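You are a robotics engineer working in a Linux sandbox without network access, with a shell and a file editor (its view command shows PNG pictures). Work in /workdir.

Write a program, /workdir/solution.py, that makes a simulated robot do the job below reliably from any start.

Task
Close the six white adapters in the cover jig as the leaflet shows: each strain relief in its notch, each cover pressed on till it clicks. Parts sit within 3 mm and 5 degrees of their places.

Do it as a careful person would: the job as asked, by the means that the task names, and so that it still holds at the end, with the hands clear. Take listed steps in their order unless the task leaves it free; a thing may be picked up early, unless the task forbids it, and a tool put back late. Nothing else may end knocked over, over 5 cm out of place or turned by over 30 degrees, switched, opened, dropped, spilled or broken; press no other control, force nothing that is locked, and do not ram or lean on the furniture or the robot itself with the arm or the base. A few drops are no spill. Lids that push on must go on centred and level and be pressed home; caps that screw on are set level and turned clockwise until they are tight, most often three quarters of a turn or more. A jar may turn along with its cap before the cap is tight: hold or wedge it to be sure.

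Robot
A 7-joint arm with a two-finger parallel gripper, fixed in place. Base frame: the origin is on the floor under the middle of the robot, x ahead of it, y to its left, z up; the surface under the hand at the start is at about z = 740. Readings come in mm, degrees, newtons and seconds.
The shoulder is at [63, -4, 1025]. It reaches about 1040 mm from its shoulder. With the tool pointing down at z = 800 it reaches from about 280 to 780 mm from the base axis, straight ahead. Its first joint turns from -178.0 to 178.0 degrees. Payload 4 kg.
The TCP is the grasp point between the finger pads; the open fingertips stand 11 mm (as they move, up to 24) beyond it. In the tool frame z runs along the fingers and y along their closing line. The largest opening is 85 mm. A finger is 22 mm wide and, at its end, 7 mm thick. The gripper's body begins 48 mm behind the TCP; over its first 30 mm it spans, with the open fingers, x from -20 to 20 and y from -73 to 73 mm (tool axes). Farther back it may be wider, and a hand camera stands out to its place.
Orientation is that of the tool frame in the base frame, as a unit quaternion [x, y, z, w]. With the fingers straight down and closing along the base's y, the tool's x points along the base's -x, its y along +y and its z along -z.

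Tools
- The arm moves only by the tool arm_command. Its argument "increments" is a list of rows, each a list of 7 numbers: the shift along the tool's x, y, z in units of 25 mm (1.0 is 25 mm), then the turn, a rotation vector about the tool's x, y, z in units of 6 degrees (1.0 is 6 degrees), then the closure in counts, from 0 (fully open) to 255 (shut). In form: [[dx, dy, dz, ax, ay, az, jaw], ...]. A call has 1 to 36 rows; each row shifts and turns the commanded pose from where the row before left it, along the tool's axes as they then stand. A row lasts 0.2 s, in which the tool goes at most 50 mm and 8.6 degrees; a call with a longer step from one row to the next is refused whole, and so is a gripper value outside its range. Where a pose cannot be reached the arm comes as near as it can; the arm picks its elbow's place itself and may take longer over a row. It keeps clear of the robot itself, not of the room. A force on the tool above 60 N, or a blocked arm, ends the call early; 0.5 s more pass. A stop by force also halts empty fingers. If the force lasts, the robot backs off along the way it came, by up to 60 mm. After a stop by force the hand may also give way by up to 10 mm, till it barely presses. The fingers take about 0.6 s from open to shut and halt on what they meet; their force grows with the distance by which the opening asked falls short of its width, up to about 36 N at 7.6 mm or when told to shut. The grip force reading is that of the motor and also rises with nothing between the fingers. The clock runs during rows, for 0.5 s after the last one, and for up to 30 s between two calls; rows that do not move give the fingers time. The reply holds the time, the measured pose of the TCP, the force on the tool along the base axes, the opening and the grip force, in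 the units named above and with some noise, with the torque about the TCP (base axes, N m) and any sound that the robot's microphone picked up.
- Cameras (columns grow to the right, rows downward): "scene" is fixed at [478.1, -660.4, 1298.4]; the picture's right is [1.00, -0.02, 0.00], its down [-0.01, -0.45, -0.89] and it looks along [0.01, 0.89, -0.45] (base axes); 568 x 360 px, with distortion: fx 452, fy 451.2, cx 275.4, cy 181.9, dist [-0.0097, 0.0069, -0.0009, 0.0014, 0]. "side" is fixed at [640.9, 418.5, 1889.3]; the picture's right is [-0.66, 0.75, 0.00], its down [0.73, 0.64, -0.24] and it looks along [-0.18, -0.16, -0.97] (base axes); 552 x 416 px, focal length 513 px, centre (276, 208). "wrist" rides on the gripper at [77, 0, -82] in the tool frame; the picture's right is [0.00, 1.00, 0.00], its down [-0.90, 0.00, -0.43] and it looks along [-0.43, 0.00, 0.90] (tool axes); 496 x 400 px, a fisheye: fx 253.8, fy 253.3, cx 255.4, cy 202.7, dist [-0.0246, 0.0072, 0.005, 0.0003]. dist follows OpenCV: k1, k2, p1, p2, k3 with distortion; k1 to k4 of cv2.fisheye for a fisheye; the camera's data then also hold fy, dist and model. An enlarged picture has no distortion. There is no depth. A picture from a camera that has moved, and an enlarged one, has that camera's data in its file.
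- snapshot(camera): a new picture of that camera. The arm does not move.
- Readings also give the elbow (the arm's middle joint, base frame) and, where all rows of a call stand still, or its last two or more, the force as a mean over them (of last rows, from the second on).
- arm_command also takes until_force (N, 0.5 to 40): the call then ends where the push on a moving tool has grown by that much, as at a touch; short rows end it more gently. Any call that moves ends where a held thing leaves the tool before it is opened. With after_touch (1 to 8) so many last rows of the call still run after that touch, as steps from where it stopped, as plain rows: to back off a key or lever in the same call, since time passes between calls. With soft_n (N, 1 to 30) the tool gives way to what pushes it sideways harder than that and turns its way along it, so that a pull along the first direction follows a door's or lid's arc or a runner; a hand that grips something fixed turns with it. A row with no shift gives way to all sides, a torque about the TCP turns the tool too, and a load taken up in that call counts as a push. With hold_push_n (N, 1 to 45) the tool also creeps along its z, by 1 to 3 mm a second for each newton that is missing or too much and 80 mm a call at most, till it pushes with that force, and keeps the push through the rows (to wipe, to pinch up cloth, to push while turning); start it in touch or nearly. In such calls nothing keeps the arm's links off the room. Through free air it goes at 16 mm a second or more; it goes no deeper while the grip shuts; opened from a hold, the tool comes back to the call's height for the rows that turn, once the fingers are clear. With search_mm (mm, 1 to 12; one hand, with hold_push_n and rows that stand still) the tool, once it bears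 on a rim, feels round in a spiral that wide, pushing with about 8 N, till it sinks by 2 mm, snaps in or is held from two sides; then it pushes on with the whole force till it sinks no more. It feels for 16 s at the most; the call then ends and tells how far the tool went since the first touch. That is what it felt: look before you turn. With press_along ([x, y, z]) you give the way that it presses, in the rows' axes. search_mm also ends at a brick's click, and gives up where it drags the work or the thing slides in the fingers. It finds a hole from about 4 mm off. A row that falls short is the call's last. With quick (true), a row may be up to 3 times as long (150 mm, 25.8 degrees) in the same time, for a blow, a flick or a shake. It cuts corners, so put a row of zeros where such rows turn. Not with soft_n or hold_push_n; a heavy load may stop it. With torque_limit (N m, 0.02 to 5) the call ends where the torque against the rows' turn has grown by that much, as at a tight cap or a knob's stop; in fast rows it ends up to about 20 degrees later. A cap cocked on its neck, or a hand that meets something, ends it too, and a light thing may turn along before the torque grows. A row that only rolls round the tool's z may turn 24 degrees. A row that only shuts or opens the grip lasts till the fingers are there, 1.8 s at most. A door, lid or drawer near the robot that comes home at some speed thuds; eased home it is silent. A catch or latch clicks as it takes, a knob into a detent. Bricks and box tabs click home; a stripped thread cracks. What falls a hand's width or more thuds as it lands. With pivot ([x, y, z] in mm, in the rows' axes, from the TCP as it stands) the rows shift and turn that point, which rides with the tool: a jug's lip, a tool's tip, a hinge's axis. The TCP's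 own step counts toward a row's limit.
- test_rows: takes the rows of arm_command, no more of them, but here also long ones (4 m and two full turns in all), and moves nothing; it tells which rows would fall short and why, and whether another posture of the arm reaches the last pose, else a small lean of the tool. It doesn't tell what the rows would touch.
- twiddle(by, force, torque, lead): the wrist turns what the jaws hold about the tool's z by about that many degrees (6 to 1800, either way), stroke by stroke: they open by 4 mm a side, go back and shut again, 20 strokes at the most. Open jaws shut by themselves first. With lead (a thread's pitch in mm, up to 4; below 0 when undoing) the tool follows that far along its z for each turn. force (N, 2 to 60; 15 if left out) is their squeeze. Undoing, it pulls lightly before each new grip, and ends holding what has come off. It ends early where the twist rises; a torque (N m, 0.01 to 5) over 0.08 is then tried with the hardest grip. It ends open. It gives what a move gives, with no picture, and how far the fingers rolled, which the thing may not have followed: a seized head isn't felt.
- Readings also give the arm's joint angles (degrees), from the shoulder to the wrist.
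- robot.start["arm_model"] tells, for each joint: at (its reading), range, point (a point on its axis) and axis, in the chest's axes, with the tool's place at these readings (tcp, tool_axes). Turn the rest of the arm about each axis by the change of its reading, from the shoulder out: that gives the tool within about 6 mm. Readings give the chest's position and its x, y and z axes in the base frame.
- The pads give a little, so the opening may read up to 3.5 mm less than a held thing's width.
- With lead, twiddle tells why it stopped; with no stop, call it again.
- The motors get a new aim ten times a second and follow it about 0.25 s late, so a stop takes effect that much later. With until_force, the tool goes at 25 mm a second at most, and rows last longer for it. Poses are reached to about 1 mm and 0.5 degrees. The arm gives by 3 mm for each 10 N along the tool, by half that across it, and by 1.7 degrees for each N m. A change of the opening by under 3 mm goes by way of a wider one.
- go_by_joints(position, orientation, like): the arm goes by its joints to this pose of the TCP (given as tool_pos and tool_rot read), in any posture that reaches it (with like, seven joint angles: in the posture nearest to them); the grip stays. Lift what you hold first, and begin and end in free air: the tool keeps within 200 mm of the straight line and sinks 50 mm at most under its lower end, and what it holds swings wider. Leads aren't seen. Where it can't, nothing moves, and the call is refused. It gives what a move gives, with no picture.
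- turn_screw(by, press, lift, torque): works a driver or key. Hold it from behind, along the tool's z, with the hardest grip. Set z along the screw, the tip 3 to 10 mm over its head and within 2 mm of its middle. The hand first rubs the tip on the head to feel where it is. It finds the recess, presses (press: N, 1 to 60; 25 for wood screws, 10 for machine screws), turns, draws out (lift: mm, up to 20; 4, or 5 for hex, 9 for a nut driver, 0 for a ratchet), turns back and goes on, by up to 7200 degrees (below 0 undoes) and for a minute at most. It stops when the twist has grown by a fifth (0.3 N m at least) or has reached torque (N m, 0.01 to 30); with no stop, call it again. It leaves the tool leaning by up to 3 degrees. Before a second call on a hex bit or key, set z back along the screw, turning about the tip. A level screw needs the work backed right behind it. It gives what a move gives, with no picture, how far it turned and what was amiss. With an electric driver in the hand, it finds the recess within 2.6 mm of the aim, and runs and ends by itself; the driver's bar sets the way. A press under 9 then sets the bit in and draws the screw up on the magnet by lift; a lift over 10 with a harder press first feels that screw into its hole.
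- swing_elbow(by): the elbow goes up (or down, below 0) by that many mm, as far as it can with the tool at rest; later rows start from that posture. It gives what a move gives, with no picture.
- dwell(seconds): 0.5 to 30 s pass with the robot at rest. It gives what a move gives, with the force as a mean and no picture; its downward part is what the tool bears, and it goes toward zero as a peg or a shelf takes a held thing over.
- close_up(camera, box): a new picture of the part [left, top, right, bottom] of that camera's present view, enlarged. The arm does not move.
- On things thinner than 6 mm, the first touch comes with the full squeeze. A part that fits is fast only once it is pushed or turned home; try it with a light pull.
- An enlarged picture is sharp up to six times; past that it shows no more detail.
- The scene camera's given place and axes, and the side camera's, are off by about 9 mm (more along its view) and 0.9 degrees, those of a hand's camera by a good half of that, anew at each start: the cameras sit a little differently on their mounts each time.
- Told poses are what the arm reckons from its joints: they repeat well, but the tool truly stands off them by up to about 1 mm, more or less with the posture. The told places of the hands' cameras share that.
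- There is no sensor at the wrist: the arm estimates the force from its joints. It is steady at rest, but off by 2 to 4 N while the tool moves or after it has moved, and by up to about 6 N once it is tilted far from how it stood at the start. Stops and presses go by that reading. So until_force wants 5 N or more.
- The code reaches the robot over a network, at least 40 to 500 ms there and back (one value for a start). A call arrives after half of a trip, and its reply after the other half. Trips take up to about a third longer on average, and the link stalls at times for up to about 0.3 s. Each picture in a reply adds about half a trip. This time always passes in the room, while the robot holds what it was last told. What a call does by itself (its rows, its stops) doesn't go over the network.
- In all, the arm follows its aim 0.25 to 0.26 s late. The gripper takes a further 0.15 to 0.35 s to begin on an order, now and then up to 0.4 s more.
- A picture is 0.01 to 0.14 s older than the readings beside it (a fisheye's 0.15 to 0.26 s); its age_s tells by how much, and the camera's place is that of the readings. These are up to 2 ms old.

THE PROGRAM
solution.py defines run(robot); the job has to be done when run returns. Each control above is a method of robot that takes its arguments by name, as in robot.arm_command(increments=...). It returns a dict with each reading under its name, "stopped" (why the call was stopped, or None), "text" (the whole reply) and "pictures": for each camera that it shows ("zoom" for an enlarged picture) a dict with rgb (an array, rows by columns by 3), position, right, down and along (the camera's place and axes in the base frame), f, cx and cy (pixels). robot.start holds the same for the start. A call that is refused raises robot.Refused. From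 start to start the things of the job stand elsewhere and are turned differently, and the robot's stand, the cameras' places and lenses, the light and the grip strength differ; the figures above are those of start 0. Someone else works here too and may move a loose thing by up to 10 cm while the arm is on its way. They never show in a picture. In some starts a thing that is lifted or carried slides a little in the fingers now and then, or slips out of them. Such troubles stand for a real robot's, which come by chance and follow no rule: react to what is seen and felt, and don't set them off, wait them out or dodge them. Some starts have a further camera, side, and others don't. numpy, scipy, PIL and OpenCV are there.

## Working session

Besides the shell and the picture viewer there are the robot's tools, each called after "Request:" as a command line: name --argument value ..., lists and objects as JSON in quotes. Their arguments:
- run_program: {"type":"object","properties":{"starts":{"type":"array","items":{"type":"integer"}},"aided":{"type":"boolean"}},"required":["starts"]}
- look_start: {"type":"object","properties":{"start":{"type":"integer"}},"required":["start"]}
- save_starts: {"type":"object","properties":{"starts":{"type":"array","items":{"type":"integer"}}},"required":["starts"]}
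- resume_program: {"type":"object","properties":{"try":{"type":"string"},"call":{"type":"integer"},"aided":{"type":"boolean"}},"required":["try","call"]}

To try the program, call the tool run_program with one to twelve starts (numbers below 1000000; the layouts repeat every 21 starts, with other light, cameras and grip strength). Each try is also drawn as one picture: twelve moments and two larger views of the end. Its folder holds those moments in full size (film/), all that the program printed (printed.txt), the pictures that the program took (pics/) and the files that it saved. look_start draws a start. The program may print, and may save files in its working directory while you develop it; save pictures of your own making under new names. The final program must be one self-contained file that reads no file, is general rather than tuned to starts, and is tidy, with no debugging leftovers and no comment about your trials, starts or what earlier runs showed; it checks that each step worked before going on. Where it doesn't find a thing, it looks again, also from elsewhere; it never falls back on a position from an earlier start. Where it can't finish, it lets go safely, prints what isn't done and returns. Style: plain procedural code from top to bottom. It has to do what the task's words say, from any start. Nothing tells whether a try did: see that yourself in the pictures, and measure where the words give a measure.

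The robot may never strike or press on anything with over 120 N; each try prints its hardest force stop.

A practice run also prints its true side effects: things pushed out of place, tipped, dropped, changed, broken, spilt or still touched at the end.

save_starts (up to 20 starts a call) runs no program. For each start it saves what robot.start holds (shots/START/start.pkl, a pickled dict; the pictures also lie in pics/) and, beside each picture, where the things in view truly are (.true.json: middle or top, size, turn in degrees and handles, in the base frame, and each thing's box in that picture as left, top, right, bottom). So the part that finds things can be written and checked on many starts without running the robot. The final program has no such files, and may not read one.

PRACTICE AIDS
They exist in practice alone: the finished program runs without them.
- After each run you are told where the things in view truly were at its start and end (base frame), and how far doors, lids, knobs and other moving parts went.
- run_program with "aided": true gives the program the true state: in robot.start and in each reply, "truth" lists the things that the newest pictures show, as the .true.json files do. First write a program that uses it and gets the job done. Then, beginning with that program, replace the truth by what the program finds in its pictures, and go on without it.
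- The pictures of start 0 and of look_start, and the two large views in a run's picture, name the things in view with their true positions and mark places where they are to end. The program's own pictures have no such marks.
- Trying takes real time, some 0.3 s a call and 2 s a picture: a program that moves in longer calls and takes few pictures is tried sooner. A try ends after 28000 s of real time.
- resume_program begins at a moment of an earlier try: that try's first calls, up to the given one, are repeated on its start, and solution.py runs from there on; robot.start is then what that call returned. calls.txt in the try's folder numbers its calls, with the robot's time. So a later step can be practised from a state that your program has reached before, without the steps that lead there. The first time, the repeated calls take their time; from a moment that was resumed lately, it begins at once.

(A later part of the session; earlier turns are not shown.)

```bash
cd /workdir; sed -n 830,1244p src/main.py
```

```text
    rise_across = slope.sum(1)
    return cover if np.mean((np.abs(fit.fun) < 0.3) & (rise_across > 0.08)) > 0.7 else None


def measure_cover(guess, reach=12, swing=8, heights=(0,)):
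    """The pose of the cover near guess, from an enlarged picture; None if there is none."""
    view = close_up(guess, 60 + reach)
    eye = join(hand(), state["eye"])[:3]
    hits = []
    for height in heights:
        plane = guess + make(*(eye - guess[:3]) * height / (eye[2] - guess[2]))
        hits += search(view, whiteness(view), cover_template(1.0), 1.0, plane, reach, np.arange(-swing, swing + 1, 4))
    for _, hit in sorted(hits, key=lambda hit: -hit[0])[:4]:
        for start in (hit, join(hit, make(heading=180))):
            cover = fit_label(view, start, 4) if lean(start) < 0.1 else None
            if cover is None or abs(cover[2] - TABLE - COVER_HEIGHT) > 4:
                cover = fit_label(view, start, 6)
            if cover is not None:
                return cover
    return None


def on_adapter(cover):
    """The index of the adapter that this cover sits on about rightly, or None."""
    for index, adapter in enumerate(state["adapters"]):
        error = within(join(adapter, COVER_SEAT), cover)
        if np.hypot(*error[:2]) < 2.2 and abs(error[2]) < 3.5 and abs(error[3]) < 2.5 and lean(error) < 4:
            return index
    return None


def survey(side):
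    """Look over the table left (1) or right (-1) of the jig, or the jig itself (0), for loose covers."""
    centre = make(0, 380 * side, TABLE)
    cells = state["table cells"]
    bare, covers = np.zeros(cells.shape[:2], bool), []
    heights = (0, 28) if side else (0, 14, 28, 40)
    seats = [join(state["adapters"][index], COVER_SEAT) for index in state["closed"]]
    state["jaw"] = JAW_OPEN
    for x, tilt in ((-130, 8), (-50, 24)):
        travel(make(x, 330 * side, 215, 15 * side, tilt))
        view = snapshot()
        red, green, blue = colours(view, cells)
        bare |= (green > 1.08 * red + 2) & (green > 0.97 * blue) & (2 * green > 1.1 * (red + blue))
        hits = []
        for height in heights:
            hits += search(view, whiteness(view), cover_template(2.0), 2.0, raised(centre, COVER_HEIGHT + height),
                           340 if side else 280, range(0, 360, 6), least=0.55)
        tried = []
        for _, hit in sorted(hits, key=lambda hit: -hit[0]):
            if any(apart(hit, other) < 45 for other in covers + tried) or any(apart(hit, seat) < 25 for seat in seats):
                continue
            tried.append(hit)
            cover = measure_cover(hit, heights=(0, -12, 12))
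            if cover is not None and on_adapter(cover) not in state["closed"]:
                covers.append(cover)
    elsewhere = [old for old in state["loose covers"] if apart(old, centre) > 280 and all(apart(old, new) > 45 for new in covers)]
    state["loose covers"] = elsewhere + covers
    if side:
        region = cells[..., 1] * side > 80
        state["bare table"][region] = bare[region]
        if bare[region].sum() > 2000:
            state["wall"] = np.percentile(cells[region & bare][:, 0], 99.5)
    return covers


# ---------------------------------------------------------------- bringing covers within reach

def cover_grasp(heading=0, offset=0, tilt=0):
    """A hand pose in a cover's frame, with the fingertips just over the cover's lower edge."""
    tip, angle = tip_reach(COVER_WIDTH), np.radians(tilt)
    height = 4.5 - COVER_HEIGHT + tip * np.cos(angle) + 11 * np.sin(angle)
    return join(make(heading=heading), make(offset - (tip - 10) * np.sin(angle), 0, height, 0, tilt))


@functools.cache
def grasp_kinds():
    """The efforts of all grasps, the grasps, and the turns that a skewed squeeze gives the cover."""
    kinds = np.array(list(itertools.product((0, 180), (0, -15, 15, -30), TILTS, (0, -21, 21))))
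    pivots = [make(offset if heading == 0 else -offset) for heading, offset, _, _ in kinds]
    turns = [join(pivot + make(heading=kind[3]), -pivot) for pivot, kind in zip(pivots, kinds)]
    return np.abs(kinds) @ [0.02, 0.4, 1, 1], np.array([cover_grasp(*kind[:3]) for kind in kinds]), np.array(turns)


def outline(cover):
    points = np.array([(x, y, 3 - COVER_HEIGHT) for x in (-52, -26, 0, 26, 52) for y in (-29, 29)])
    return cover[..., None, :3] + points @ np.swapaxes(axes(cover), -1, -2)


def rank_grasps(cover, others):
    """(effort, grasp, turn) for the grasps of a cover that will do, easiest first.

    Only the one with no effort, upright and with the camera at the label's end, serves to fit the cover.
    """
    efforts, grasps, turns = grasp_kinds()
    balls, boxes = hand_balls(COVER_OPENING), obstacles(others)
    squeezed = join(cover, turns)
    poses = join(squeezed, grasps)
    above = poses.copy()
    above[:, 2] = np.maximum(poses[:, 2] + 30, CARRY_HEIGHT)
    usable = np.flatnonzero((turns[:, 3] == 0) | (distance_to(boxes, outline(squeezed)).min(1) > 2))
    for stage in (poses, above):
        usable = usable[slack(stage[usable], balls, boxes) >= 0] if len(usable) else usable
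    return [(efforts[index], grasps[index], turns[index]) for index in sorted(usable, key=efforts.item)]


def pick_cover(cover, grasp, turn):
    """Take a cover, after a last look from above it. Returns its pose in the hand."""
    state["jaw"] = JAW_COVER
    pose = join(join(cover, turn), grasp)
    travel(at_height(pose, max(pose[2] + 55, CARRY_HEIGHT)))
    seen = measure_cover(cover)
    if seen is None or apart(seen, cover) > 8 or abs(wrap(seen[3] - cover[3])) > 8:
        raise Setback("a cover is no longer where it was")
    squeezed = join(seen, turn)
    pose = join(squeezed, grasp)
    go([raised(pose, 30)], 20.0)
    sink(pose, (12, 0))
    held = within(hand(), squeezed) * [1, 0, 1, 1, 1, 0]
    state["taken"] = pose, held
    grip(JAW_SHUT)
    if abs(state["opening"] - COVER_WIDTH) > 3.5:
        grip(JAW_COVER)
        raise Setback("the fingers did not close squarely on a cover")
    state["loose covers"] = [other for other in state["loose covers"] if other is not cover]
    return held


def free_spot(cover, grasp, others):
    """A bare place on the table to which this grasp can bring the cover, the handier the better."""
    cells = state["table cells"]
    own = distance_to(obstacles([cover])[-1:], cells + [0, 0, 5]) < 16
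    bare = (state["bare table"] | own) & (distance_to(obstacles(others), cells + [0, 0, 5]) > 0)
    room = cv2.distanceTransform(np.pad(bare, 1).astype(np.uint8), cv2.DIST_L2, 5)[1:-1, 1:-1] * 4.0
    places = cells[::5, ::5][room[::5, ::5] > 72]
    spots = np.array([make(x, y, TABLE + COVER_HEIGHT, heading) for x, y, _ in places for heading in range(0, 360, 20)])
    if not len(spots):
        return None
    balls, boxes = hand_balls(COVER_OPENING), obstacles(others)
    spots = spots[slack(join(spots, grasp), balls, boxes) >= 0]
    if not len(spots):
        return None
    upright = slack(join(spots, cover_grasp()), balls, boxes)
    cost = (30 * np.maximum(12 - upright, 0) + np.linalg.norm(spots[:, :2] - cover[:2], axis=1)
            + 0.5 * np.abs(wrap(spots[:, 3] - cover[3])))
    for spot in spots[np.argsort(cost)[:400]]:
        if route(join(cover, grasp), join(spot, grasp), others, COVER_WIDTH, inverse(grasp))[1] >= 0:
            return spot
    return None


def shift_cover(cover, grasp, turn, spot):
    held = pick_cover(cover, grasp, turn)
    goal = join(spot, inverse(held))
    travel(at_height(goal, max(goal[2] + 40, CARRY_HEIGHT)), held)
    go([raised(goal, 15)], 15.0)
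    press(goal, 6, 2.0)
    grip(JAW_COVER)
    state["loose covers"].append(spot)
    go([raised(hand(), 55)], 20.0)


def slides(cover):
    """The ways a finger can slide a cover: the cover's poses, and the places touched with their inward headings.

    Pushed off its middle, a cover turns as it goes.
    """
    for heading, share, length in itertools.product((0, 90, 180, 270), (0, -0.4, 0.4, -0.78, 0.78), (15, 30, 50, 70, 95)):
        depth, half = np.roll([COVER_LENGTH / 2, COVER_WIDTH / 2], heading // 90)
        touch = join(make(heading=heading), make(-depth, share * half))
        bend = -share * half / COVER_SPREAD ** 2
        step = length / 6 / (1 + (bend * COVER_SPREAD) ** 2)
        stride = join(make(heading=heading), make(step, step ** 2 * bend / 2, 0, np.degrees(step * bend) - heading))
        poses = np.array(list(itertools.accumulate([cover] + [stride] * 6, join)))
        yield poses, join(poses, touch), length


def finger_strokes(touches, turns):
    """For each turn of the hand, the poses at which its shut fingers meet the touches, after one just short of them."""
    matrix = axes(turns)
    corners = [(x, y, -tip_reach(0)) for x in (-11, 11) for y in (-7, 7)] @ matrix.transpose(0, 2, 1)
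    height = TABLE + 3.5 - corners[..., 2].min(1)
    up = matrix[:, None, :, 2] / matrix[:, None, 2:, 2]
    at_top = corners + up * (TABLE + COVER_HEIGHT - height[:, None, None] - corners[..., 2:])
    edges = np.concatenate([corners, at_top], 1)[..., :2]
    touches = np.vstack([join(touches[0], make(-10)), touches])
    inward = axes(touches)[:, :2, 0]
    depths = edges @ inward.T
    weights = np.exp(depths[..., len(touches) // 2] / 2)
    leading = (weights[..., None] * edges).sum(1) / weights.sum(1)[:, None]
    strokes = np.repeat(turns[:, None], len(touches), 1)
    strokes[..., :2] = touches[:, :2] - leading[:, None] + (leading @ inward.T - depths.max(1))[..., None] * inward
    strokes[..., 2] = height[:, None]
    return strokes


def awkwardness(cover, others):
    """The effort of the easiest grasp; with none, how far off, crosswise and near the leaflet the cover lies."""
    for effort, _, _ in rank_grasps(cover, others):
        return effort
    crosswise = abs(wrap(2 * (cover[3] - azimuth(cover)))) / 2
    gap = distance_to(obstacles()[-1:], outline(cover)).min()
    return 100 + max(apart(cover, shoulder()) - 750, 0) + crosswise + 2 * max(70 - gap, 0)


def plan_nudge(cover, others):
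    """Hand poses that slide a cover to where it is easier to take, or None."""
    balls, boxes = hand_balls(0.0), obstacles(others)
    present, options = awkwardness(cover, others), []
    for poses, touches, length in slides(cover):
        gaps = distance_to(boxes, outline(poses)).min(1)
        if gaps.min() >= min(4, gaps[0] - 2) and on_table(poses[-1]):
            options.append((awkwardness(poses[-1], others) + 0.1 * length, poses[-1], touches))
    turns = np.array([make(0, 0, 0, *turn) for turn in itertools.product(
        range(0, 360, 15), (-30, -22, -12, 0, 12, 22, 30, 37, 43, 48), (-28, -14, 0, 14, 28))])
    least, best = present - 5, None
    for effort, end, touches in sorted(options, key=lambda option: option[0]):
        if effort >= least:
            break
        strokes = finger_strokes(touches, turns)
        for moment in (0, -1):
            strokes = strokes[slack(strokes[:, moment], balls, boxes) >= 0] if len(strokes) else strokes
        heading, tilt, roll = strokes[:, 0, 3:].T
        strain = 0.1 * np.abs(wrap(2 * (heading - touches[3, 3]))) + np.maximum(0.5 * tilt, -tilt) + np.abs(roll)
        for index in np.argsort(strain)[:40]:
            stroke, above = strokes[index], raised(strokes[index, [0, -1]], 55)
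            if best is not None and effort + strain[index] >= least:
                break
            if slack(np.vstack([stroke, above]), balls, boxes).min() >= 0 and all(
                    route(hand(), pose, others, 0.0)[1] >= 0 for pose in above):
                least, best = min(least, effort + strain[index]), stroke
                state['dbg'] = end
    return best


def on_table(cover):
    """Whether the cover's middle is well inside the part of the table that was seen."""
    cells = state["table cells"][state["bare table"]]
    hull = cv2.convexHull(cells[:, :2].astype(np.float32))
    return len(cells) > 2 and cv2.pointPolygonTest(hull, (float(cover[0]), float(cover[1])), True) > 45


def nudge_cover(cover, stroke):
    state["jaw"] = JAW_SHUT
    travel(raised(stroke[0], 55))
    seen = measure_cover(cover)
    if seen is not None and apart(seen, cover) > 6:
        raise Setback("a cover is no longer where it was")
    sink(stroke[0], (25, 0))
    move(stroke[1:], 4.0, force=10)
    go([hand() + (stroke[0] - stroke[1]) / 2], 4.0)
    go([raised(hand(), 55)], 20.0)


# ---------------------------------------------------------------- fitting covers

def put_cover_on(held, index):
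    """Bring the held cover over its adapter, see how it sits in the fingers and press it on."""
    seat = join(state["adapters"][index], COVER_SEAT)
    travel(raised(join(seat, inverse(held)), 37), held)
    for heights in ((24, 17), (9,), ()):
        cover = measure_cover(join(hand(), held), 18, 0, (0, -5, -10)) if holding() else None
        if cover is None:
            raise Setback("a cover slipped in the fingers")
        held = within(hand(), cover)
        goal = join(seat, inverse(held))
        sink(goal, heights)
    state["reliefs fitted"].discard(index)
    if press(goal, 8) < 4 and index not in state["closed"]:
        press(goal, 22, 1.0)
    grip(JAW_COVER)
    rise()


def cover_height(index):
    """How far the cover on this adapter stands over its seat; None if none sits there rightly."""
    seat = join(state["adapters"][index], COVER_SEAT)
    state["jaw"] = JAW_COVER
    travel(camera_over(join(seat, make(35)), 185))
    cover = measure_cover(seat, heights=(0, 8))
    return None if cover is None or on_adapter(cover) != index else cover[2] - seat[2]


def press_cover(index):
    """Press on the middle of a cover with shut fingertips."""
    goal = join(state["adapters"][index], COVER_SEAT + make(z=tip_reach(0)))
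    state["jaw"] = JAW_SHUT
    travel(raised(goal, 25))
    press(goal, 25)
    rise()


def confirm_cover(index):
    """Press once more on a cover that hasn't clicked or stands proud. It has to be latched then."""
    height = cover_height(index)
    if height is not None and (height > 0.2 or index not in state["closed"]):
        press_cover(index)
        height = cover_height(index)
    if height is not None and height < -0.1:
        state["closed"].add(index)
    if index not in state["closed"]:
        raise Setback(f"the cover of adapter {index + 1} does not latch")
    if height is None:
        print(f"The cover of adapter {index + 1} has clicked, but was not seen in its place.")


def vacant_adapters():
    return state["reliefs fitted"] - state["closed"]


def work_on_cover(covers):
    """Do the next thing to the handiest of these covers: fit it, carry it nearer or slide it."""
    choices = [(cover, [other for other in state["loose covers"] if other is not cover]) for cover in covers]
    for cover, others in sorted(choices, key=lambda choice: awkwardness(*choice) + apart(choice[0], shoulder()) / 20):
        for effort, grasp, turn in rank_grasps(cover, others)[:8]:
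            if effort == 0 and not lies_on_jig(cover):
                index = min(vacant_adapters(), key=lambda index: apart(state["adapters"][index], cover))
                measure_adapter(index)
                put_cover_on(pick_cover(cover, grasp, turn), index)
                return confirm_cover(index)
            spot = free_spot(join(cover, turn), grasp, others)
            if spot is not None:
                return shift_cover(cover, grasp, turn, spot)
        stroke = None if lies_on_jig(cover) else plan_nudge(cover, others)
        if stroke is not None:
            return nudge_cover(cover, stroke)
    raise Setback("no cover can be taken as it lies")


def lies_on_jig(cover):
    return cover[2] > TABLE + COVER_HEIGHT + 5


def clear_jig():
    """Lay any cover that lies loose on the jig back on the table, unless it latches where it is."""
    for _ in range(3):
        strays = [cover for cover in survey(0) if lies_on_jig(cover)
                  and (on_adapter(cover) is None or attempt(confirm_cover, on_adapter(cover)) is None)]
        if not strays:
            return
        work_on_cover(strays)


# ---------------------------------------------------------------- the job

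def attempt(step, *arguments):
    """Run a step; after a setback free the hand and return None."""
    try:
        result = step(*arguments)
        return False if result is None else result
    except (Setback, state["robot"].Refused) as setback:
        print("Setback:", setback)
    try:
        let_go()
    except (Setback, state["robot"].Refused) as setback:
        print("Setback:", setback)
    return None


def fit_all_reliefs():
    for index in list(range(6)) * 3:
        if index not in state["reliefs fitted"] | state["closed"] and state["relief tries"][index] < 6:
            attempt(fit_relief, index)


def fit_all_covers():
    for side in (1, -1, 0):
        setbacks = 0
        for _ in range(18):
            covers = attempt(survey, side) if vacant_adapters() and setbacks < 3 else None
            if not covers:
                break
            if attempt(work_on_cover, covers) is None:
                setbacks += 1
                attempt(clear_jig)
                fit_all_reliefs()


def inspect_adapter(index):
    """See that a closed adapter's relief is square and its cover is down."""
    error = straighten_relief(index, 3.8)
    confirm_cover(index)
    if sits_rightly(error, 5):
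        state["finished"].add(index)


def begin(robot):
    cells = grid(320, 680, 4.0) + [0, 0, TABLE]
    state.update({"robot": robot, "jig": make(), "hand": make(), "mount": make(), "jaw": JAW_OPEN, "wall": 280.0,
                  "leaflet": make(90, 0, TABLE, 0, -LEAFLET_LEAN), "leaflet width": LEAFLET_WIDTH + 100,
                  "table cells": cells, "bare table": np.zeros(cells.shape[:2], bool), "adapters": [],
                  "loose covers": [], "relief tries": [0] * 6, "reliefs fitted": set(), "closed": set(), "finished": set()})
    note(robot.start)
    state["wrist"] = view_of(robot.start["pictures"]["wrist"])
    state["eye"] = within(state["hand"], state["wrist"]["told"])


def run(robot):
    begin(robot)
    if any(attempt(survey_jig) is not None for _ in range(3)):
        for _ in range(3):
            fit_all_reliefs()
            fit_all_covers()
            for index in sorted(state["closed"] - state["finished"]):
                attempt(inspect_adapter, index)
            if len(state["closed"]) < 6:
                attempt(clear_jig)
        attempt(travel, make(-120, 0, 200))
    for index in range(6):
        if index not in state["closed"]:
            missing = "its cover" if index in state["reliefs fitted"] else "its strain relief and its cover"
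            print(f"Not done: adapter {index + 1} still needs {missing} fitted.")
        elif index not in state["finished"]:
            print(f"Not done: the strain relief of adapter {index + 1} was not seen square in its notch.")
    print(f"{len(state['closed'])} of 6 adapters are closed.")
```

```bash
cd /workdir; cat src/harness.py src/x8.py src/xlib.py; cat my/ed.py sum.sh; ls runs | tail -30
```

```text
# ======== development logging only
import pickle as _pk, time as _tm, traceback as _tb
np.set_printoptions(precision=2, suppress=True, linewidth=200)
_LOG = []
_MV = open('moves.txt', 'w'); _print = print
def _both(*a):
    _print(*a, file=_MV); _MV.flush()
def print(*a):
    _print(*a); _both(*a)
def _fmt(x):
    if isinstance(x, dict) and 'rgb' in x: return f"view{x.get('n')}"
    if isinstance(x, dict): return '{' + ','.join(f'{k}:{_fmt(v)}' for k, v in x.items()) + '}'
    if isinstance(x, np.ndarray): return '[' + ' '.join(f'{v:.2f}'.rstrip('0').rstrip('.') for v in x.ravel()[:14]) + ']'
    if isinstance(x, (list, tuple)): return '(' + ', '.join(_fmt(v) for v in x[:8]) + ')'
    if isinstance(x, float): return f'{x:.3g}'
    return str(x)[:60]
def _wrap(name, args=True, pre=False):
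    f = globals()[name]
    def g(*a, **k):
        if pre: print(f"== {name} {_fmt(a) if args else ''} t={state.get('t')} call {state.get('ncall')}")
        r = f(*a, **k)
        if not pre or r is not None: print(f"{name} {_fmt(a) if args else ''} -> {_fmt(r)}")
        return r
    globals()[name] = g
_note = note
def note(reply):
    state['ncall'] = state.get('ncall', -1) + 1
    _note(reply)
    if 'time' in reply: state['t'] = reply['time']; state['reply'] = reply
    state['stop'] = reply.get('stopped')
    if reply.get('truth'): state['truth'] = reply['truth']
    extra = [l for l in reply['text'].splitlines() if l.startswith('heard') or 'reach' in l or 'stopped' in l and 'as much as was asked' not in l]
    if extra: print('   !!', state['ncall'], [e[:170] for e in extra])
    return reply
_view_of = view_of
def view_of(p):
    v = _view_of(p); v['n'] = len(_LOG)
    _LOG.append(dict(v, jig=state['jig'].copy(), mount=state['mount'].copy(), hand=state['hand'].copy(), call=state.get('ncall'), who=[f.name for f in _tb.extract_stack()[-8:-1] if f.name != 'g'], adapters=[a.copy() for a in state['adapters']]))
    return v
_move = move
def move(goals, step=40.0, still=1, force=None):
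    r = _move(goals, step, still, force); y = state['reply']
    _both(f"   {state['ncall']} t={state['t']} move{len(goals)} f={force} at {_fmt(hand())} err {_fmt(np.r_[(hand()-goals[-1])[:3], wrap((hand()-goals[-1])[3:])]) if len(goals) else ''} F {y['contact_force']} w {y['grip_width']} j {[round(j) for j in y['joint angles']]} {'STOP ' + r[:18] if r else ''}")
    return r
for _n in ('fit_relief', 'pick_relief', 'seat_relief', 'square_relief', 'tuck_wire', 'survey', 'pick_cover', 'put_cover_on', 'shift_cover', 'nudge_cover', 'confirm_cover'): _wrap(_n, pre=True)
for _n in ('match_relief', 'press', 'press_cover', 'measure_cover', 'measure_adapter'): _wrap(_n)
for _n in ('transformer_row', 'fit_adapter', 'calibrate_camera', 'free_spot', 'plan_nudge'): _wrap(_n, args=False)
_run = run
def run(robot):
    t0 = _tm.time()
    try: _run(robot)
    finally:
        print('jig', _fmt(state['jig']), 'leaflet', _fmt(state['leaflet']), 'wall', state['wall'], 'mount', _fmt(state['mount']), 'real', round(_tm.time() - t0), 'cpu', round(_tm.process_time()), 'pics', len(_LOG))
        _pk.dump(_LOG, open('log.pkl', 'wb'))
        print(' ' * 3000)
VERBOSE = False
def _truth(index, tag=''):
    a = state['adapters'][index]; out = []
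    ts = state.get('truth', [])
    for t in ts:
        p = placed(inverse(join(state['jig'], a)), np.array(t['centre']))
        if 'relief' in t['name'] and np.hypot(p[0] + 60, p[1] + 16) < 40:
            out.append(f"{p.round(1)} yaw {wrap(t['yaw'] + 90 - state['jig'][3] - a[3]):.0f} tilt {t['tilt']}")
    _LOG[-1]['truth'] = ts; _LOG[-1]['tag'] = (index, tag[:6])
    print('@', index, tag, 'view', len(_LOG) - 1, ' | '.join(out))
def _index(adapter): return int(np.argmin([apart(adapter, a) for a in state['adapters']]))
_gauge, _pinched = gauge_relief, wire_on_wall
def gauge_relief(adapter):
    g = _gauge(adapter); i = _index(adapter)
    _truth(i, ('cover ' if i in state['closed'] else 'gauge ') + f"{None if g is None else np.round(g, 1)}"); return g
def wire_on_wall(adapter):
    r = _pinched(adapter); _LOG[-1]['tag'] = (_index(adapter), f'wire {int(r)}')
    if r: print('@', _index(adapter), 'wire', r)
    return r
_mc = measure_cover
def measure_cover(*a, **k):
    r = _mc(*a, **k)
    if r is not None and holding(): _both('      held', _fmt(within(hand(), r)))
    return r

# experiment: vary the feed
_seed = [0]
def feed_path(relief):
    i = _index(hand() + make(70, 16))
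    if relief[3] < 0:
        aside, over, twist = ((8, -6, 0), (8, -6, 12), (10, -7, 0))[(i // 2 + _seed[0]) % 3]
    else:
        aside, over, twist = ((12, -6, 0), (12, 0, 20), (12, -6, 15))[(i // 2 + _seed[0]) % 3]
    print('@', i, 'feed aside', aside, 'over', over, 'twist', twist)
    return np.vstack([make(-20, -aside, -8), make(-7.5, -0.7 * aside, -7), RELIEF_HOP, RELIEF_HOP[1] + make(heading=over, roll=twist), RELIEF_HOP[1]])
_run7 = _run
def _run(robot):
    _seed[0] = int(robot.start['pictures']['wrist']['rgb'].sum()) % 18
    _run7(robot)

# ---- experiment helpers
VERBOSE = False
def _rows(dz, n=1, still=0, **k):
    rows = [[0, 0, -dz / n / 25, 0, 0, 0, state['jaw']]] * n + [[0, 0, 0, 0, 0, 0, state['jaw']]] * still
    y = note(state['robot'].arm_command(increments=rows, **k))
    if y['stopped']: print('@ rows stopped', y['stopped'])
def _look(index, tag='', at=(-50, -14, 20), r=24):
    close_up(join(state['adapters'][index], make(*at)), r); _truth(index, tag)
def _init(robot):
    begin(robot); survey_jig()
def _aim(target, roll, distance=150, heading=0, tilt=0):
    return join(make(*target[:3], heading, tilt, roll), inverse(join(make(*state["eye"][:3]), make(z=-distance))))
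def _side(index, tag='', roll=55, r=55):
    target = join(state['adapters'][index], RELIEF_SEAT + make(-30, 0, -3))
    travel(_aim(target, roll, 175)); close_up(target, r); _LOG[-1]['tag'] = (index, tag)
def _top(index, tag='', r=62):
    target = join(state['adapters'][index], RELIEF_SEAT + make(-35, 0, -3))
    travel(camera_over(target, 170)); close_up(target, r); _truth(index, tag)

def _resume(robot, run, call, closed=(), jaw=0):
    L = [v for v in _pk.load(open(f'/workdir/runs/{run}/log.pkl', 'rb')) if v['call'] <= call]
    if not robot.start.get('pictures', {}).get('wrist'): robot.start['pictures'] = robot.snapshot(camera='wrist')['pictures']
    begin(robot)
    g = re.search(r'^jig \[(.*?)\] leaflet \[(.*?)\] wall (\S+)', open(f'/workdir/runs/{run}/printed.txt').read(), re.M)
    state.update({'jig': L[-1]['jig'], 'mount': L[-1]['mount'], 'adapters': L[-1]['adapters'], 'leaflet': np.array(g[2].split(), float),
                  'leaflet width': 430, 'wall': float(g[3]), 'closed': set(closed), 'reliefs fitted': set(range(6)) - set(closed), 'jaw': jaw})
def _rear(index, tag=''):
    target = join(state['adapters'][index], make(-52, -6, 19))
    sight = join(make(*state["eye"][:3]), make(-130 * np.sin(np.radians(10)), 0, -130 * np.cos(np.radians(10))))
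    go([make(-200, target[1], 170, 0, 0), join(make(*target[:3], 0, 45, 0), inverse(sight))]); close_up(target, 24); _LOG[-1]['tag'] = (index, tag)
    go([make(-200, target[1], 170, 0, 0)])
class Ed:
    def __init__(s,p='src/main.py'): s.p=p; s.t=open(p).read()
    def rep(s,old,new):
        assert s.t.count(old)==1,(s.t.count(old),old); s.t=s.t.replace(old,new)
    def block(s,a,b,new):
        assert s.t.count(a)==1,(s.t.count(a),a)
        i=s.t.index(a); j=s.t.index(b,i); s.t=s.t[:i]+new+s.t[j:]
    def save(s): compile(s.t,s.p,'exec'); open(s.p,'w').write(s.t)
#!/bin/bash
# short account of the given run folders
for d in "$@"; do echo "#### $d"; grep -E '^@|Setb|heard|^press.*, (7, 0.7|8|22, 1|25)\)|^== (shift|nudge|put|tuck|square)|Not done|closed\.|^jig|Error|clicked|!!' $d/printed.txt | sed -E 's/^press \(\[[^]]*\], /press /; s/^== put_cover_on \(\[[^]]*\], /== put /; s/^== (square|tuck).* t=/== \1 t=/' | cut -c1-${W:-150}; done
029_start18
029_start3
029_start7
029_start8
029_start9
030_start0
030_start1
030_start10
030_start11
030_start13
030_start14
030_start16
030_start17
030_start19
030_start2
030_start5
030_start6
031_start2
032_start10
032_start11
032_start12
032_start14
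032_start15
032_start18
032_start19
032_start2
032_start3
032_start4
032_start8
032_start9
```

```bash
cd /workdir; for s in 19 10 14 4 12; do echo "#### $s"; grep -n -B9 -A1 "did not close squarely" runs/032_start$s/moves.txt | cut -c1-210 | head -60; done
```

```text
#### 19
334-== shift_cover ([140.18 294.2 10.28 -87.93 -0 0], [-9.14 0 7.66 180 38 0], [-1 -5.38 0 -21 -0 0], [-20 340 11 260 0 0]) t=415.0 call 262
335-== pick_cover ([140.18 294.2 10.28 -87.93 -0 0], [-9.14 0 7.66 180 38 0], [-1 -5.38 0 -21 -0 0]) t=415.0 call 262
336-   263 t=418.8 move3 f=None at [137.06 303.12 78.92 71.02 37.92 0.29] err [-0.68 -0.53 -1.08 -0.05 -0.08 0.29] F [0.1, -1.3, -0.3] w 78.8 j [49, 80, -48, 24, 15, 61, 59] 
337-measure_cover ([140.18 294.2 10.28 -87.93 -0 0]) -> [138.44 293.13 10.39 -88 -0 0]
338-   265 t=420.4 move1 f=None at [136.07 302.42 48.12 71.4 37.81 -0.34] err [0.06 -0.16 0.08 0.4 -0.19 -0.34] F [1.6, -0.1, 0.6] w 78.8 j [49, 82, -47, 27, 15, 57, 60] 
339-   266 t=422.4 move1 f=9 at [136.28 302.77 30.32 70.5 37.78 0.24] err [0.27 0.19 0.28 -0.5 -0.22 0.24] F [0.3, -0.2, 0.3] w 78.8 j [49, 83, -47, 27, 15, 56, 61] 
340-   267 t=424.1 move1 f=9 at [136.21 303.12 18.02 70.95 38.34 0.3] err [0.2 0.54 -0.02 -0.05 0.34 0.3] F [0.1, -0.8, 1.1] w 78.8 j [49, 84, -48, 26, 15, 55, 62] 
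341-   268 t=426.1 move0 f=None at [137.27 302.63 21.32 71.2 38.29 -0.12] err  F [0.3, -2.0, 3.3] w 64.5 j [48, 84, -48, 27, 15, 55, 62] 
342-   269 t=427.5 move0 f=None at [136.21 303.12 17.72 71.2 38.29 -0.12] err  F [-0.9, -0.3, -0.6] w 78.5 j [48, 84, -48, 27, 15, 55, 62] 
343:Setback: the fingers did not close squarely on a cover
344-   270 t=429.2 move1 f=None at [136.14 303.19 90.52 71.2 38.29 -0.12] err [-0.07 0.07 0.52 0 0 0] F [-1.1, 0.3, -0.2] w 78.5 j [49, 78, -47, 26, 14, 60, 59] 
--
358-== shift_cover ([139.12 295.09 10.36 -94.34 -0 0], [-9.81 0 7.86 180 33 0], [-1 -5.38 0 -21 -0 0], [-20 340 11 260 0 0]) t=445.3 call 282
359-== pick_cover ([139.12 295.09 10.36 -94.34 -0 0], [-9.81 0 7.86 180 33 0], [-1 -5.38 0 -21 -0 0]) t=445.3 call 282
360-   283 t=448.9 move3 f=None at [138.19 304.39 79.82 64.7 32.92 0.01] err [0.15 -0.96 -0.18 0.04 -0.08 0.01] F [0.0, -0.5, -1.2] w 78.5 j [51, 79, -51, 25, 26, 60, 46] 
361-measure_cover ([139.12 295.09 10.36 -94.34 -0 0]) -> [137.65 293.96 10.71 -94.43 -0 0]
362-   285 t=450.4 move1 f=None at [136.71 303.9 48.82 64.21 32.92 -0.01] err [0.12 -0.33 0.25 -0.36 -0.08 -0.01] F [-0.2, -0.2, -1.1] w 78.5 j [50, 80, -50, 29, 26, 56, 46] 
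363-   286 t=452.4 move1 f=9 at [136.42 305.03 30.32 64.7 32.92 0.01] err [-0.16 0.8 -0.25 0.13 -0.08 0.01] F [0.8, -0.7, -1.2] w 78.5 j [50, 82, -50, 28, 26, 55, 47] 
364-   287 t=454.0 move1 f=9 at [136.28 303.76 19.02 64.73 33.36 0.02] err [-0.3 -0.47 0.45 0.16 0.36 0.02] F [1.8, -2.4, -0.3] w 78.5 j [50, 82, -50, 30, 26, 53, 48] 
365-   288 t=455.4 move0 f=None at [137.41 303.48 22.42 64.7 33.6 -0.1] err  F [2.4, -2.2, 1.5] w 64.0 j [50, 82, -50, 29, 26, 54, 48] 
366-   289 t=456.8 move0 f=None at [136.56 304.18 18.72 64.69 33.07 -0.18] err  F [-0.4, 0.5, -0.6] w 78.5 j [50, 82, -50, 29, 26, 54, 48] 
367:Setback: the fingers did not close squarely on a cover
368-   290 t=458.6 move1 f=None at [136.14 304.04 90.32 64.69 33.07 -0.18] err [-0.42 -0.14 0.32 0 0 0] F [0.1, -1.5, 0.8] w 78.5 j [51, 77, -49, 27, 25, 60, 46] 
--
381-== shift_cover ([138.08 296.75 10.7 -101.07 -0 0], [-10.53 0 7.9 180 28 0], [-1 -5.38 0 -21 -0 0], [-20 340 11 260 0 0]) t=471.7 call 301
382-== pick_cover ([138.08 296.75 10.7 -101.07 -0 0], [-10.53 0 7.9 180 28 0], [-1 -5.38 0 -21 -0 0]) t=471.7 call 301
383-   302 t=475.2 move3 f=None at [139.82 307.57 80.82 58.11 28.16 -0.12] err [1.24 -0.1 0.82 0.17 0.16 -0.12] F [1.8, -0.8, 0.6] w 78.5 j [54, 80, -60, 21, 43, 65, 34] 
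384-measure_cover ([138.08 296.75 10.7 -101.07 -0 0]) -> [137.02 294.99 11.01 -101.21 -0 0]
385-   304 t=476.8 move1 f=None at [137.2 306.23 48.42 58.11 28.16 -0.12] err [-0.35 0.31 -0.49 0.32 0.16 -0.12] F [1.1, -0.4, 1.5] w 78.5 j [53, 82, -59, 25, 43, 61, 33] 
386-   305 t=478.8 move1 f=9 at [136.85 305.74 30.62 57.6 28.24 -0.09] err [-0.71 -0.18 -0.29 -0.19 0.24 -0.09] F [1.3, 0.7, -0.2] w 78.5 j [52, 82, -58, 27, 43, 58, 33] 
387-   306 t=480.4 move1 f=9 at [138.33 305.67 18.92 57.48 27.61 0.35] err [0.78 -0.25 0.01 -0.31 -0.39 0.35] F [2.0, 0.9, -0.6] w 78.5 j [54, 84, -58, 24, 43, 60, 34] 
388-   307 t=482.5 move0 f=None at [139.32 305.81 23.32 57.44 27.77 0.17] err  F [1.6, 0.7, 3.8] w 63.2 j [54, 84, -58, 24, 43, 60, 34] 
389-   308 t=483.9 move0 f=None at [138.26 305.88 19.22 57.95 27.69 0.14] err  F [2.5, 0.8, -0.3] w 78.8 j [53, 84, -58, 24, 43, 60, 34] 
390:Setback: the fingers did not close squarely on a cover
391-   309 t=485.7 move1 f=None at [138.62 305.81 89.92 57.95 27.69 0.14] err [0.35 -0.07 -0.08 0 0 0] F [0.9, 0.2, -0.8] w 78.8 j [55, 79, -58, 20, 41, 66, 35] 
--
665-== shift_cover ([137.94 297.77 10.95 -109.38 -0 0], [-10.53 0 7.9 180 28 0], [-1 -5.38 0 -21 -0 0], [-20 340 11 260 0 0]) t=806.4 call 533
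666-== pick_cover ([137.94 297.77 10.95 -109.38 -0 0], [-10.53 0 7.9 180 28 0], [-1 -5.38 0 -21 -0 0]) t=806.4 call 533
667-   534 t=809.8 move3 f=None at [140.81 308.28 80.42 49.69 28.42 -0.28] err [0.79 -0.23 0.42 0.07 0.42 -0.28] F [-0.1, -1.6, 0.5] w 79.3 j [53, 77, -55, 30, 44, 58, 20] 
668-measure_cover ([137.94 297.77 10.95 -109.38 -0 0]) -> [136.92 296.12 11.25 -109.44 -0 0]
669-   536 t=811.4 move1 f=None at [138.69 306.87 48.92 49.52 27.86 0.03] err [-0.33 0 -0.23 -0.04 -0.14 0.03] F [1.6, -0.6, 0.5] w 79.3 j [53, 79, -54, 31, 44, 56, 20] 
670-   537 t=813.4 move1 f=9 at [138.97 306.87 31.82 49.52 27.86 0.03] err [-0.04 0 0.67 -0.04 -0.14 0.03] F [0.6, -0.6, -0.8] w 79.3 j [53, 80, -54, 32, 44, 54, 20] 
671-   538 t=815.2 move1 f=9 at [138.97 306.87 18.82 49.52 27.86 0.03] err [-0.04 0 -0.33 -0.04 -0.14 0.03] F [0.4, -0.8, -0.7] w 79.3 j [53, 81, -53, 32, 44, 53, 21] 
672-   539 t=817.1 move0 f=None at [139.54 307.15 23.22 49.51 28.47 0.76] err  F [-0.6, -4.2, 4.5] w 64.5 j [52, 81, -54, 32, 43, 53, 21] 
673-   540 t=819.3 move0 f=None at [138.9 306.66 24.62 49.42 28.45 0.79] err  F [0.7, -1.2, -0.6] w 78.5 j [52, 81, -54, 32, 43, 53, 21] 
674:Setback: the fingers did not close squarely on a cover
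675-   541 t=821.1 move1 f=None at [138.69 308 84.02 49.84 28.17 0.11] err [-0.21 1.34 -5.98 0.42 -0.28 -0.68] F [1.4, -0.4, -0.9] w 78.5 j [53, 77, -54, 30, 42, 58, 21] 
#### 10
448-== shift_cover ([116.2 -361.68 10.58 89.46 -0 0], [5.19 -0 7.86 180 33 0], [0 0 0 21 -0 0], [-20 -340 11 100 0 0]) t=640.4 call 345
449-== pick_cover ([116.2 -361.68 10.58 89.46 -0 0], [5.19 -0 7.86 180 33 0], [0 0 0 21 -0 0]) t=640.4 call 345
450-   346 t=646.9 move3 f=None at [115.17 -356.43 79.29 -68.83 33.07 -0.3] err [0.79 0.39 -0.71 0.71 0.07 -0.3] F [0.4, 0.0, -0.7] w 78.3 j [33, 76, 38, 25, -12, 61, -50] 
451-measure_cover ([116.2 -361.68 10.58 89.46 -0 0]) -> [116.19 -361.15 11.38 89.56 -0 0]
452-   348 t=649.0 move1 f=None at [113.9 -356.29 49.29 -69.85 32.77 0.3] err [-0.47 0 0.05 -0.41 -0.23 0.3] F [0.2, -0.2, 0.0] w 78.3 j [34, 78, 38, 27, -13, 58, -51] 
453-   349 t=651.3 move1 f=9 at [114.46 -356.57 31.49 -69.46 33.09 -0.23] err [0.1 -0.28 0.25 -0.02 0.09 -0.23] F [-0.4, 0.5, -0.6] w 78.3 j [34, 79, 38, 26, -12, 57, -52] 
454-   350 t=653.4 move1 f=9 at [114.47 -355.72 19.19 -69.5 33.07 -0.1] err [0.1 0.57 -0.05 -0.06 0.07 -0.1] F [0.5, -0.9, -1.1] w 78.3 j [34, 80, 38, 26, -12, 56, -52] 
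455-   351 t=655.5 move0 f=None at [115.31 -355.72 22.59 -69.76 33.37 0.29] err  F [-0.8, -0.8, 2.3] w 63.1 j [34, 80, 38, 27, -12, 55, -52] 
456-   352 t=657.2 move0 f=None at [114.82 -356.08 19.09 -69.66 32.93 0.04] err  F [-0.4, 0.1, -0.2] w 78.8 j [34, 80, 38, 26, -12, 56, -52] 
457:Setback: the fingers did not close squarely on a cover
458-   353 t=659.3 move1 f=None at [114.18 -355.86 89.79 -69.54 33.05 0.03] err [-0.64 0.21 -0.21 0.12 0.11 -0.01] F [1.0, -0.1, -1.0] w 78.8 j [33, 75, 38, 24, -12, 62, -50] 
--
470-== shift_cover ([117.54 -362.23 10.65 97.75 -0 0], [4.47 -0 7.9 180 28 0], [0 0 0 21 -0 0], [-20 -340 11 100 0 0]) t=673.5 call 363
471-== pick_cover ([117.54 -362.23 10.65 97.75 -0 0], [4.47 -0 7.9 180 28 0], [0 0 0 21 -0 0]) t=673.5 call 363
472-   364 t=680.3 move3 f=None at [115.74 -357.28 79.29 -61.37 27.9 0.26] err [0.34 1.03 -0.71 -0.12 -0.1 0.26] F [0.4, -0.1, -0.4] w 78.3 j [30, 76, 37, 22, -19, 63, -37] 
473-measure_cover ([117.54 -362.23 10.65 97.75 -0 0]) -> [117.49 -361.93 11.4 97.76 -0 0]
474-   366 t=682.6 move1 f=None at [114.96 -358.76 49.39 -61.09 27.87 -0.41] err [-0.38 -0.75 0.09 0.14 -0.13 -0.41] F [0.4, 0.1, 0.2] w 78.3 j [30, 78, 36, 23, -19, 61, -38] 
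475-   367 t=684.8 move1 f=9 at [115.31 -357.28 30.99 -61.34 27.81 0.12] err [-0.03 0.74 -0.31 -0.1 -0.19 0.12] F [1.0, -1.2, -1.1] w 78.3 j [30, 79, 36, 25, -19, 58, -38] 
476-   368 t=686.7 move1 f=9 at [115.95 -358.2 19.29 -61.53 28.25 0.35] err [0.61 -0.18 -0.01 -0.3 0.25 0.35] F [0.4, 0.6, 0.0] w 78.3 j [30, 79, 36, 26, -19, 56, -38] 
477-   369 t=688.9 move0 f=None at [116.51 -358.2 23.79 -61.25 28.65 0.09] err  F [1.7, 0.0, 1.9] w 62.5 j [31, 79, 36, 26, -19, 56, -38] 
478-   370 t=690.7 move0 f=None at [115.45 -358.13 19.59 -61.18 28.2 -0.11] err  F [0.5, -0.7, -0.7] w 78.3 j [30, 79, 36, 25, -19, 57, -38] 
479:Setback: the fingers did not close squarely on a cover
480-   371 t=692.9 move1 f=None at [115.52 -358.34 89.89 -61.18 28.2 -0.11] err [0.07 -0.21 -0.11 0 0 0] F [1.1, 1.2, -1.3] w 78.3 j [29, 75, 36, 21, -18, 64, -38] 
#### 14
482-== shift_cover ([142.42 -303.94 9.89 -78.23 -0 0], [-4.47 0 7.9 0 28 0], [0 0 0 21 -0 0], [-20 -340 11 300 0 0]) t=602.5 call 369
483-== pick_cover ([142.42 -303.94 9.89 -78.23 -0 0], [-4.47 0 7.9 0 28 0], [0 0 0 21 -0 0]) t=602.5 call 369
484-   370 t=607.8 move3 f=None at [140.05 -301.03 78.61 -57.1 28.07 -0.22] err [0.06 -0.85 -1.39 0.12 0.07 -0.22] F [0.5, -0.3, 0.4] w 78.8 j [33, 74, 25, 25, -6, 61, -40] 
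485-measure_cover ([142.42 -303.94 9.89 -78.23 -0 0]) -> [141.79 -305.35 11.13 -78.16 -0 0]
486-   372 t=609.5 move1 f=None at [138.92 -301.73 49.01 -57.1 28.07 -0.22] err [-0.44 -0.14 -0.03 0.06 0.07 -0.22] F [0.8, 1.0, 0.3] w 78.8 j [33, 75, 25, 27, -6, 58, -41] 
487-   373 t=611.5 move1 f=9 at [139.49 -301.31 31.41 -57.48 28.01 0.34] err [0.13 0.28 0.37 -0.31 0.01 0.34] F [0.1, -0.2, 0.2] w 78.8 j [33, 76, 25, 28, -6, 55, -41] 
488-   374 t=613.4 move1 f=9 at [139.49 -301.45 18.61 -57.07 28.08 -0.35] err [0.12 0.14 -0.43 0.09 0.08 -0.35] F [0.3, -0.7, 0.1] w 78.8 j [33, 78, 25, 28, -6, 55, -42] 
489-   375 t=615.4 move0 f=None at [140.27 -301.39 23.31 -57.19 28.29 0.06] err  F [1.2, 0.1, 2.3] w 61.9 j [34, 77, 25, 28, -6, 55, -42] 
490-   376 t=616.9 move0 f=None at [138.92 -301.59 18.91 -57.12 27.8 -0.13] err  F [0.6, -0.7, -0.1] w 78.3 j [33, 78, 25, 28, -6, 55, -41] 
491:Setback: the fingers did not close squarely on a cover
492-   377 t=618.7 move1 f=None at [139.06 -302.02 90.11 -57.15 27.79 -0] err [0.14 -0.42 0.11 -0.03 -0.01 0.13] F [1.6, -0.6, -0.1] w 78.3 j [32, 73, 24, 24, -6, 63, -40] 
#### 4
277-== shift_cover ([172.03 366.86 9.91 -41.95 -0 0], [-4.47 0 7.9 0 28 0], [0 0 0 21 -0 0], [80 340 11 340 0 0]) t=347.3 call 214
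278-== pick_cover ([172.03 366.86 9.91 -41.95 -0 0], [-4.47 0 7.9 0 28 0], [0 0 0 21 -0 0]) t=347.3 call 214
279-   215 t=351.1 move3 f=None at [168.21 367.67 79.71 -20.86 27.9 -0.15] err [0.35 -0.79 -0.29 0.09 -0.1 -0.15] F [-0.7, -1.8, 0.9] w 78.8 j [86, 73, 11, 25, 14, 68, -63] 
280-measure_cover ([172.03 366.86 9.91 -41.95 -0 0]) -> [171.83 367.01 12 -41.87 -0 0]
281-   217 t=352.7 move1 f=None at [167.43 368.45 49.91 -21.04 27.95 0.13] err [-0.22 -0.15 0 -0.17 -0.05 0.13] F [-2.0, -0.6, 2.4] w 78.8 j [86, 74, 11, 28, 14, 64, -65] 
282-   218 t=354.7 move1 f=9 at [167.5 368.52 32.01 -21.04 27.95 0.13] err [-0.15 -0.08 0.1 -0.17 -0.05 0.13] F [-0.4, -1.5, 2.7] w 78.8 j [86, 76, 12, 29, 15, 63, -66] 
283-   219 t=356.5 move1 f=9 at [167.5 368.38 19.51 -21.04 27.95 0.13] err [-0.15 -0.22 -0.4 -0.17 -0.05 0.13] F [-0.2, -1.0, 1.7] w 78.8 j [86, 76, 12, 29, 15, 62, -66] 
284-   220 t=358.5 move0 f=None at [167.71 369.16 24.21 -20.67 28.47 -0.32] err  F [-1.4, -0.9, 5.7] w 62.8 j [86, 76, 12, 28, 15, 62, -66] 
285-   221 t=360.1 move0 f=None at [167.29 369.16 24.51 -20.67 28.47 -0.32] err  F [0.4, -0.4, 1.6] w 79.2 j [86, 76, 12, 28, 15, 62, -66] 
286:Setback: the fingers did not close squarely on a cover
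287-   222 t=361.9 move1 f=None at [167.92 368.52 85.31 -20.75 28.14 -0.11] err [0.64 -0.64 -4.69 -0.08 -0.33 0.21] F [0.1, -1.0, -0.8] w 79.2 j [86, 73, 11, 25, 14, 68, -63] 
#### 12
307-== shift_cover ([184.91 283.59 11.04 130.36 -0 0], [6.49 -0 7.28 180 43 0], [0 0 0 21 -0 0], [0 340 11 160 0 0]) t=419.1 call 238
308-== pick_cover ([184.91 283.59 11.04 130.36 -0 0], [6.49 -0 7.28 180 43 0], [0 0 0 21 -0 0]) t=419.1 call 238
309-   239 t=423.5 move3 f=None at [180.6 287.36 80.71 -28.2 43.06 -0.06] err [1.4 0.66 0.71 0.45 0.06 -0.06] F [1.2, -3.1, 1.1] w 78.8 j [81, 77, 30, 28, 10, 55, -66] 
310-measure_cover ([184.91 283.59 11.04 130.36 -0 0]) -> [183.86 283.42 11.34 130.42 -0 0]
311-   241 t=425.5 move1 f=None at [177.84 286.74 48.41 -28.88 43.03 0.08] err [-0.31 0.21 -0.21 -0.3 0.03 0.08] F [1.5, -2.1, 1.4] w 78.8 j [82, 79, 31, 29, 10, 53, -69] 
312-   242 t=427.6 move1 f=9 at [178.27 286.6 30.21 -28.88 43.03 0.08] err [0.12 0.06 -0.41 -0.3 0.03 0.08] F [1.3, -2.9, -0.5] w 78.8 j [82, 80, 31, 29, 10, 52, -70] 
313-   243 t=429.4 move1 f=9 at [178.2 286.53 18.41 -28.46 43.1 0.28] err [0.04 -0.01 -0.21 0.12 0.1 0.28] F [0.0, -4.6, 1.1] w 78.8 j [82, 81, 31, 30, 10, 50, -70] 
314-   244 t=431.6 move0 f=None at [178.84 287.3 21.41 -28.51 43.11 0.43] err  F [-1.2, -3.9, 3.7] w 63.6 j [82, 81, 31, 30, 10, 50, -70] 
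315-   245 t=433.1 move0 f=None at [177.84 287.02 18.61 -28.05 43.05 -0.12] err  F [0.0, -2.3, 0.5] w 79.2 j [82, 81, 31, 29, 10, 51, -70] 
316:Setback: the fingers did not close squarely on a cover
317-   246 t=435.1 move1 f=None at [178.41 286.17 90.01 -28.2 43.06 -0.06] err [0.56 -0.85 0.01 -0.14 0.01 0.06] F [0.4, -3.0, -0.1] w 79.2 j [81, 76, 30, 29, 10, 56, -66] 
--
330-== shift_cover ([185.69 282.85 11.3 138.27 -0 0], [5.19 -0 7.86 180 33 0], [0 0 0 21 -0 0], [0 340 11 160 0 0]) t=452.2 call 257
331-== pick_cover ([185.69 282.85 11.3 138.27 -0 0], [5.19 -0 7.86 180 33 0], [0 0 0 21 -0 0]) t=452.2 call 257
332-   258 t=456.3 move3 f=None at [180.94 284.46 80.81 -20.74 33.21 -0.34] err [0.1 -0.22 0.81 -0 0.21 -0.34] F [1.0, -2.0, 0.1] w 79.2 j [74, 76, 18, 21, 8, 61, -51] 
333-measure_cover ([185.69 282.85 11.3 138.27 -0 0]) -> [184.52 282.39 11.38 138.37 -0 0]
334-   260 t=458.2 move1 f=None at [179.81 283.76 48.71 -20.74 32.91 0.46] err [0.14 -0.46 -0.53 -0.11 -0.09 0.46] F [-0.1, -1.3, -0.3] w 79.2 j [74, 77, 17, 26, 8, 56, -52] 
335-   261 t=460.4 move1 f=9 at [179.25 284.19 31.91 -20.33 32.8 -0.12] err [-0.42 -0.03 0.67 0.29 -0.2 -0.12] F [0.4, -1.2, 0.4] w 79.2 j [74, 78, 18, 25, 8, 55, -52] 
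336-   262 t=462.3 move1 f=9 at [179.95 283.76 19.31 -20.75 33.27 -0.22] err [0.28 -0.46 0.07 -0.12 0.27 -0.22] F [0.2, -3.3, 0.6] w 79.2 j [74, 80, 18, 25, 9, 54, -54] 
337-   263 t=464.3 move0 f=None at [180.81 285.17 23.11 -20.64 33.66 -0.1] err  F [0.6, -1.5, 3.7] w 63.2 j [75, 79, 18, 25, 9, 54, -54] 
338-   264 t=465.9 move0 f=None at [180.31 284.11 19.41 -20.74 33.22 0.15] err  F [0.3, -2.3, 0.8] w 78.8 j [74, 79, 18, 25, 9, 54, -54] 
339:Setback: the fingers did not close squarely on a cover
340-   265 t=467.8 move1 f=None at [179.88 284.54 89.91 -20.74 33.22 0.15] err [-0.42 0.43 -0.09 0 0 0] F [-0.6, -2.6, -0.3] w 78.8 j [74, 75, 17, 23, 8, 60, -51] 
--
495-== pick_cover ([176.26 -305.15 11.45 173.45 -0 0], [19.47 -0 7.9 180 28 0], [0 0 0 0 -0 0]) t=650.7 call 382
496-   383 t=657.5 move3 f=None at [157.23 -303.32 80.41 -6.34 28.03 -0.22] err [0.32 -0.39 0.41 0.2 0.03 -0.22] F [0.3, -1.2, 1.0] w 78.8 j [17, 73, -8, 26, -2, 55, 22] 
497-measure_cover ([176.26 -305.15 11.45 173.45 -0 0]) -> [176.03 -304.72 10.62 173.3 -0 0]
498-   385 t=659.5 move1 f=None at [156.39 -302.18 48.31 -6.33 28.14 -0.26] err [-0.3 0.27 -0.22 0.37 0.14 -0.26] F [-0.2, -1.7, 0.0] w 78.8 j [17, 75, -8, 28, -2, 51, 23] 
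499-   386 t=661.6 move1 f=9 at [156.88 -302.4 30.51 -6.84 28.04 0.28] err [0.19 0.05 -0.02 -0.14 0.04 0.28] F [-0.2, -2.0, -0.3] w 78.8 j [17, 76, -8, 28, -3, 50, 23] 
500-   387 t=663.3 move1 f=9 at [157.57 -304.94 25.61 -6.8 28.19 -0.78] err [0.89 -2.5 7.08 -0.1 0.19 -0.78] F [0.3, -5.3, 6.7] w 80.0 j [17, 76, -8, 29, -2, 48, 22] 
501-   !! 388 ['stopped in row 2: the force on the tool passed its limit at 60 N (the readings are from after the stop); the commanded pose is now the measured one']
502-   388 t=665.3 move0 f=None at [156.91 -297.02 18.41 -6.84 27.39 -0.5] err  F [0.7, -2.0, 1.4] w 0.0 j [18, 77, -7, 29, -2, 49, 22] STOP stopped in row 2: 
503-   389 t=667.0 move0 f=None at [156.83 -298.51 17.91 -6.47 27.42 -0.47] err  F [0.5, -2.2, -0.1] w 78.4 j [18, 77, -8, 28, -2, 49, 22] 
504:Setback: the fingers did not close squarely on a cover
505-   390 t=669.0 move1 f=None at [156.48 -298.15 89.91 -6.47 27.42 -0.47] err [-0.35 0.36 -0.09 0 0 0] F [1.2, -1.1, 0.0] w 78.4 j [18, 73, -7, 25, -2, 57, 21] 
```

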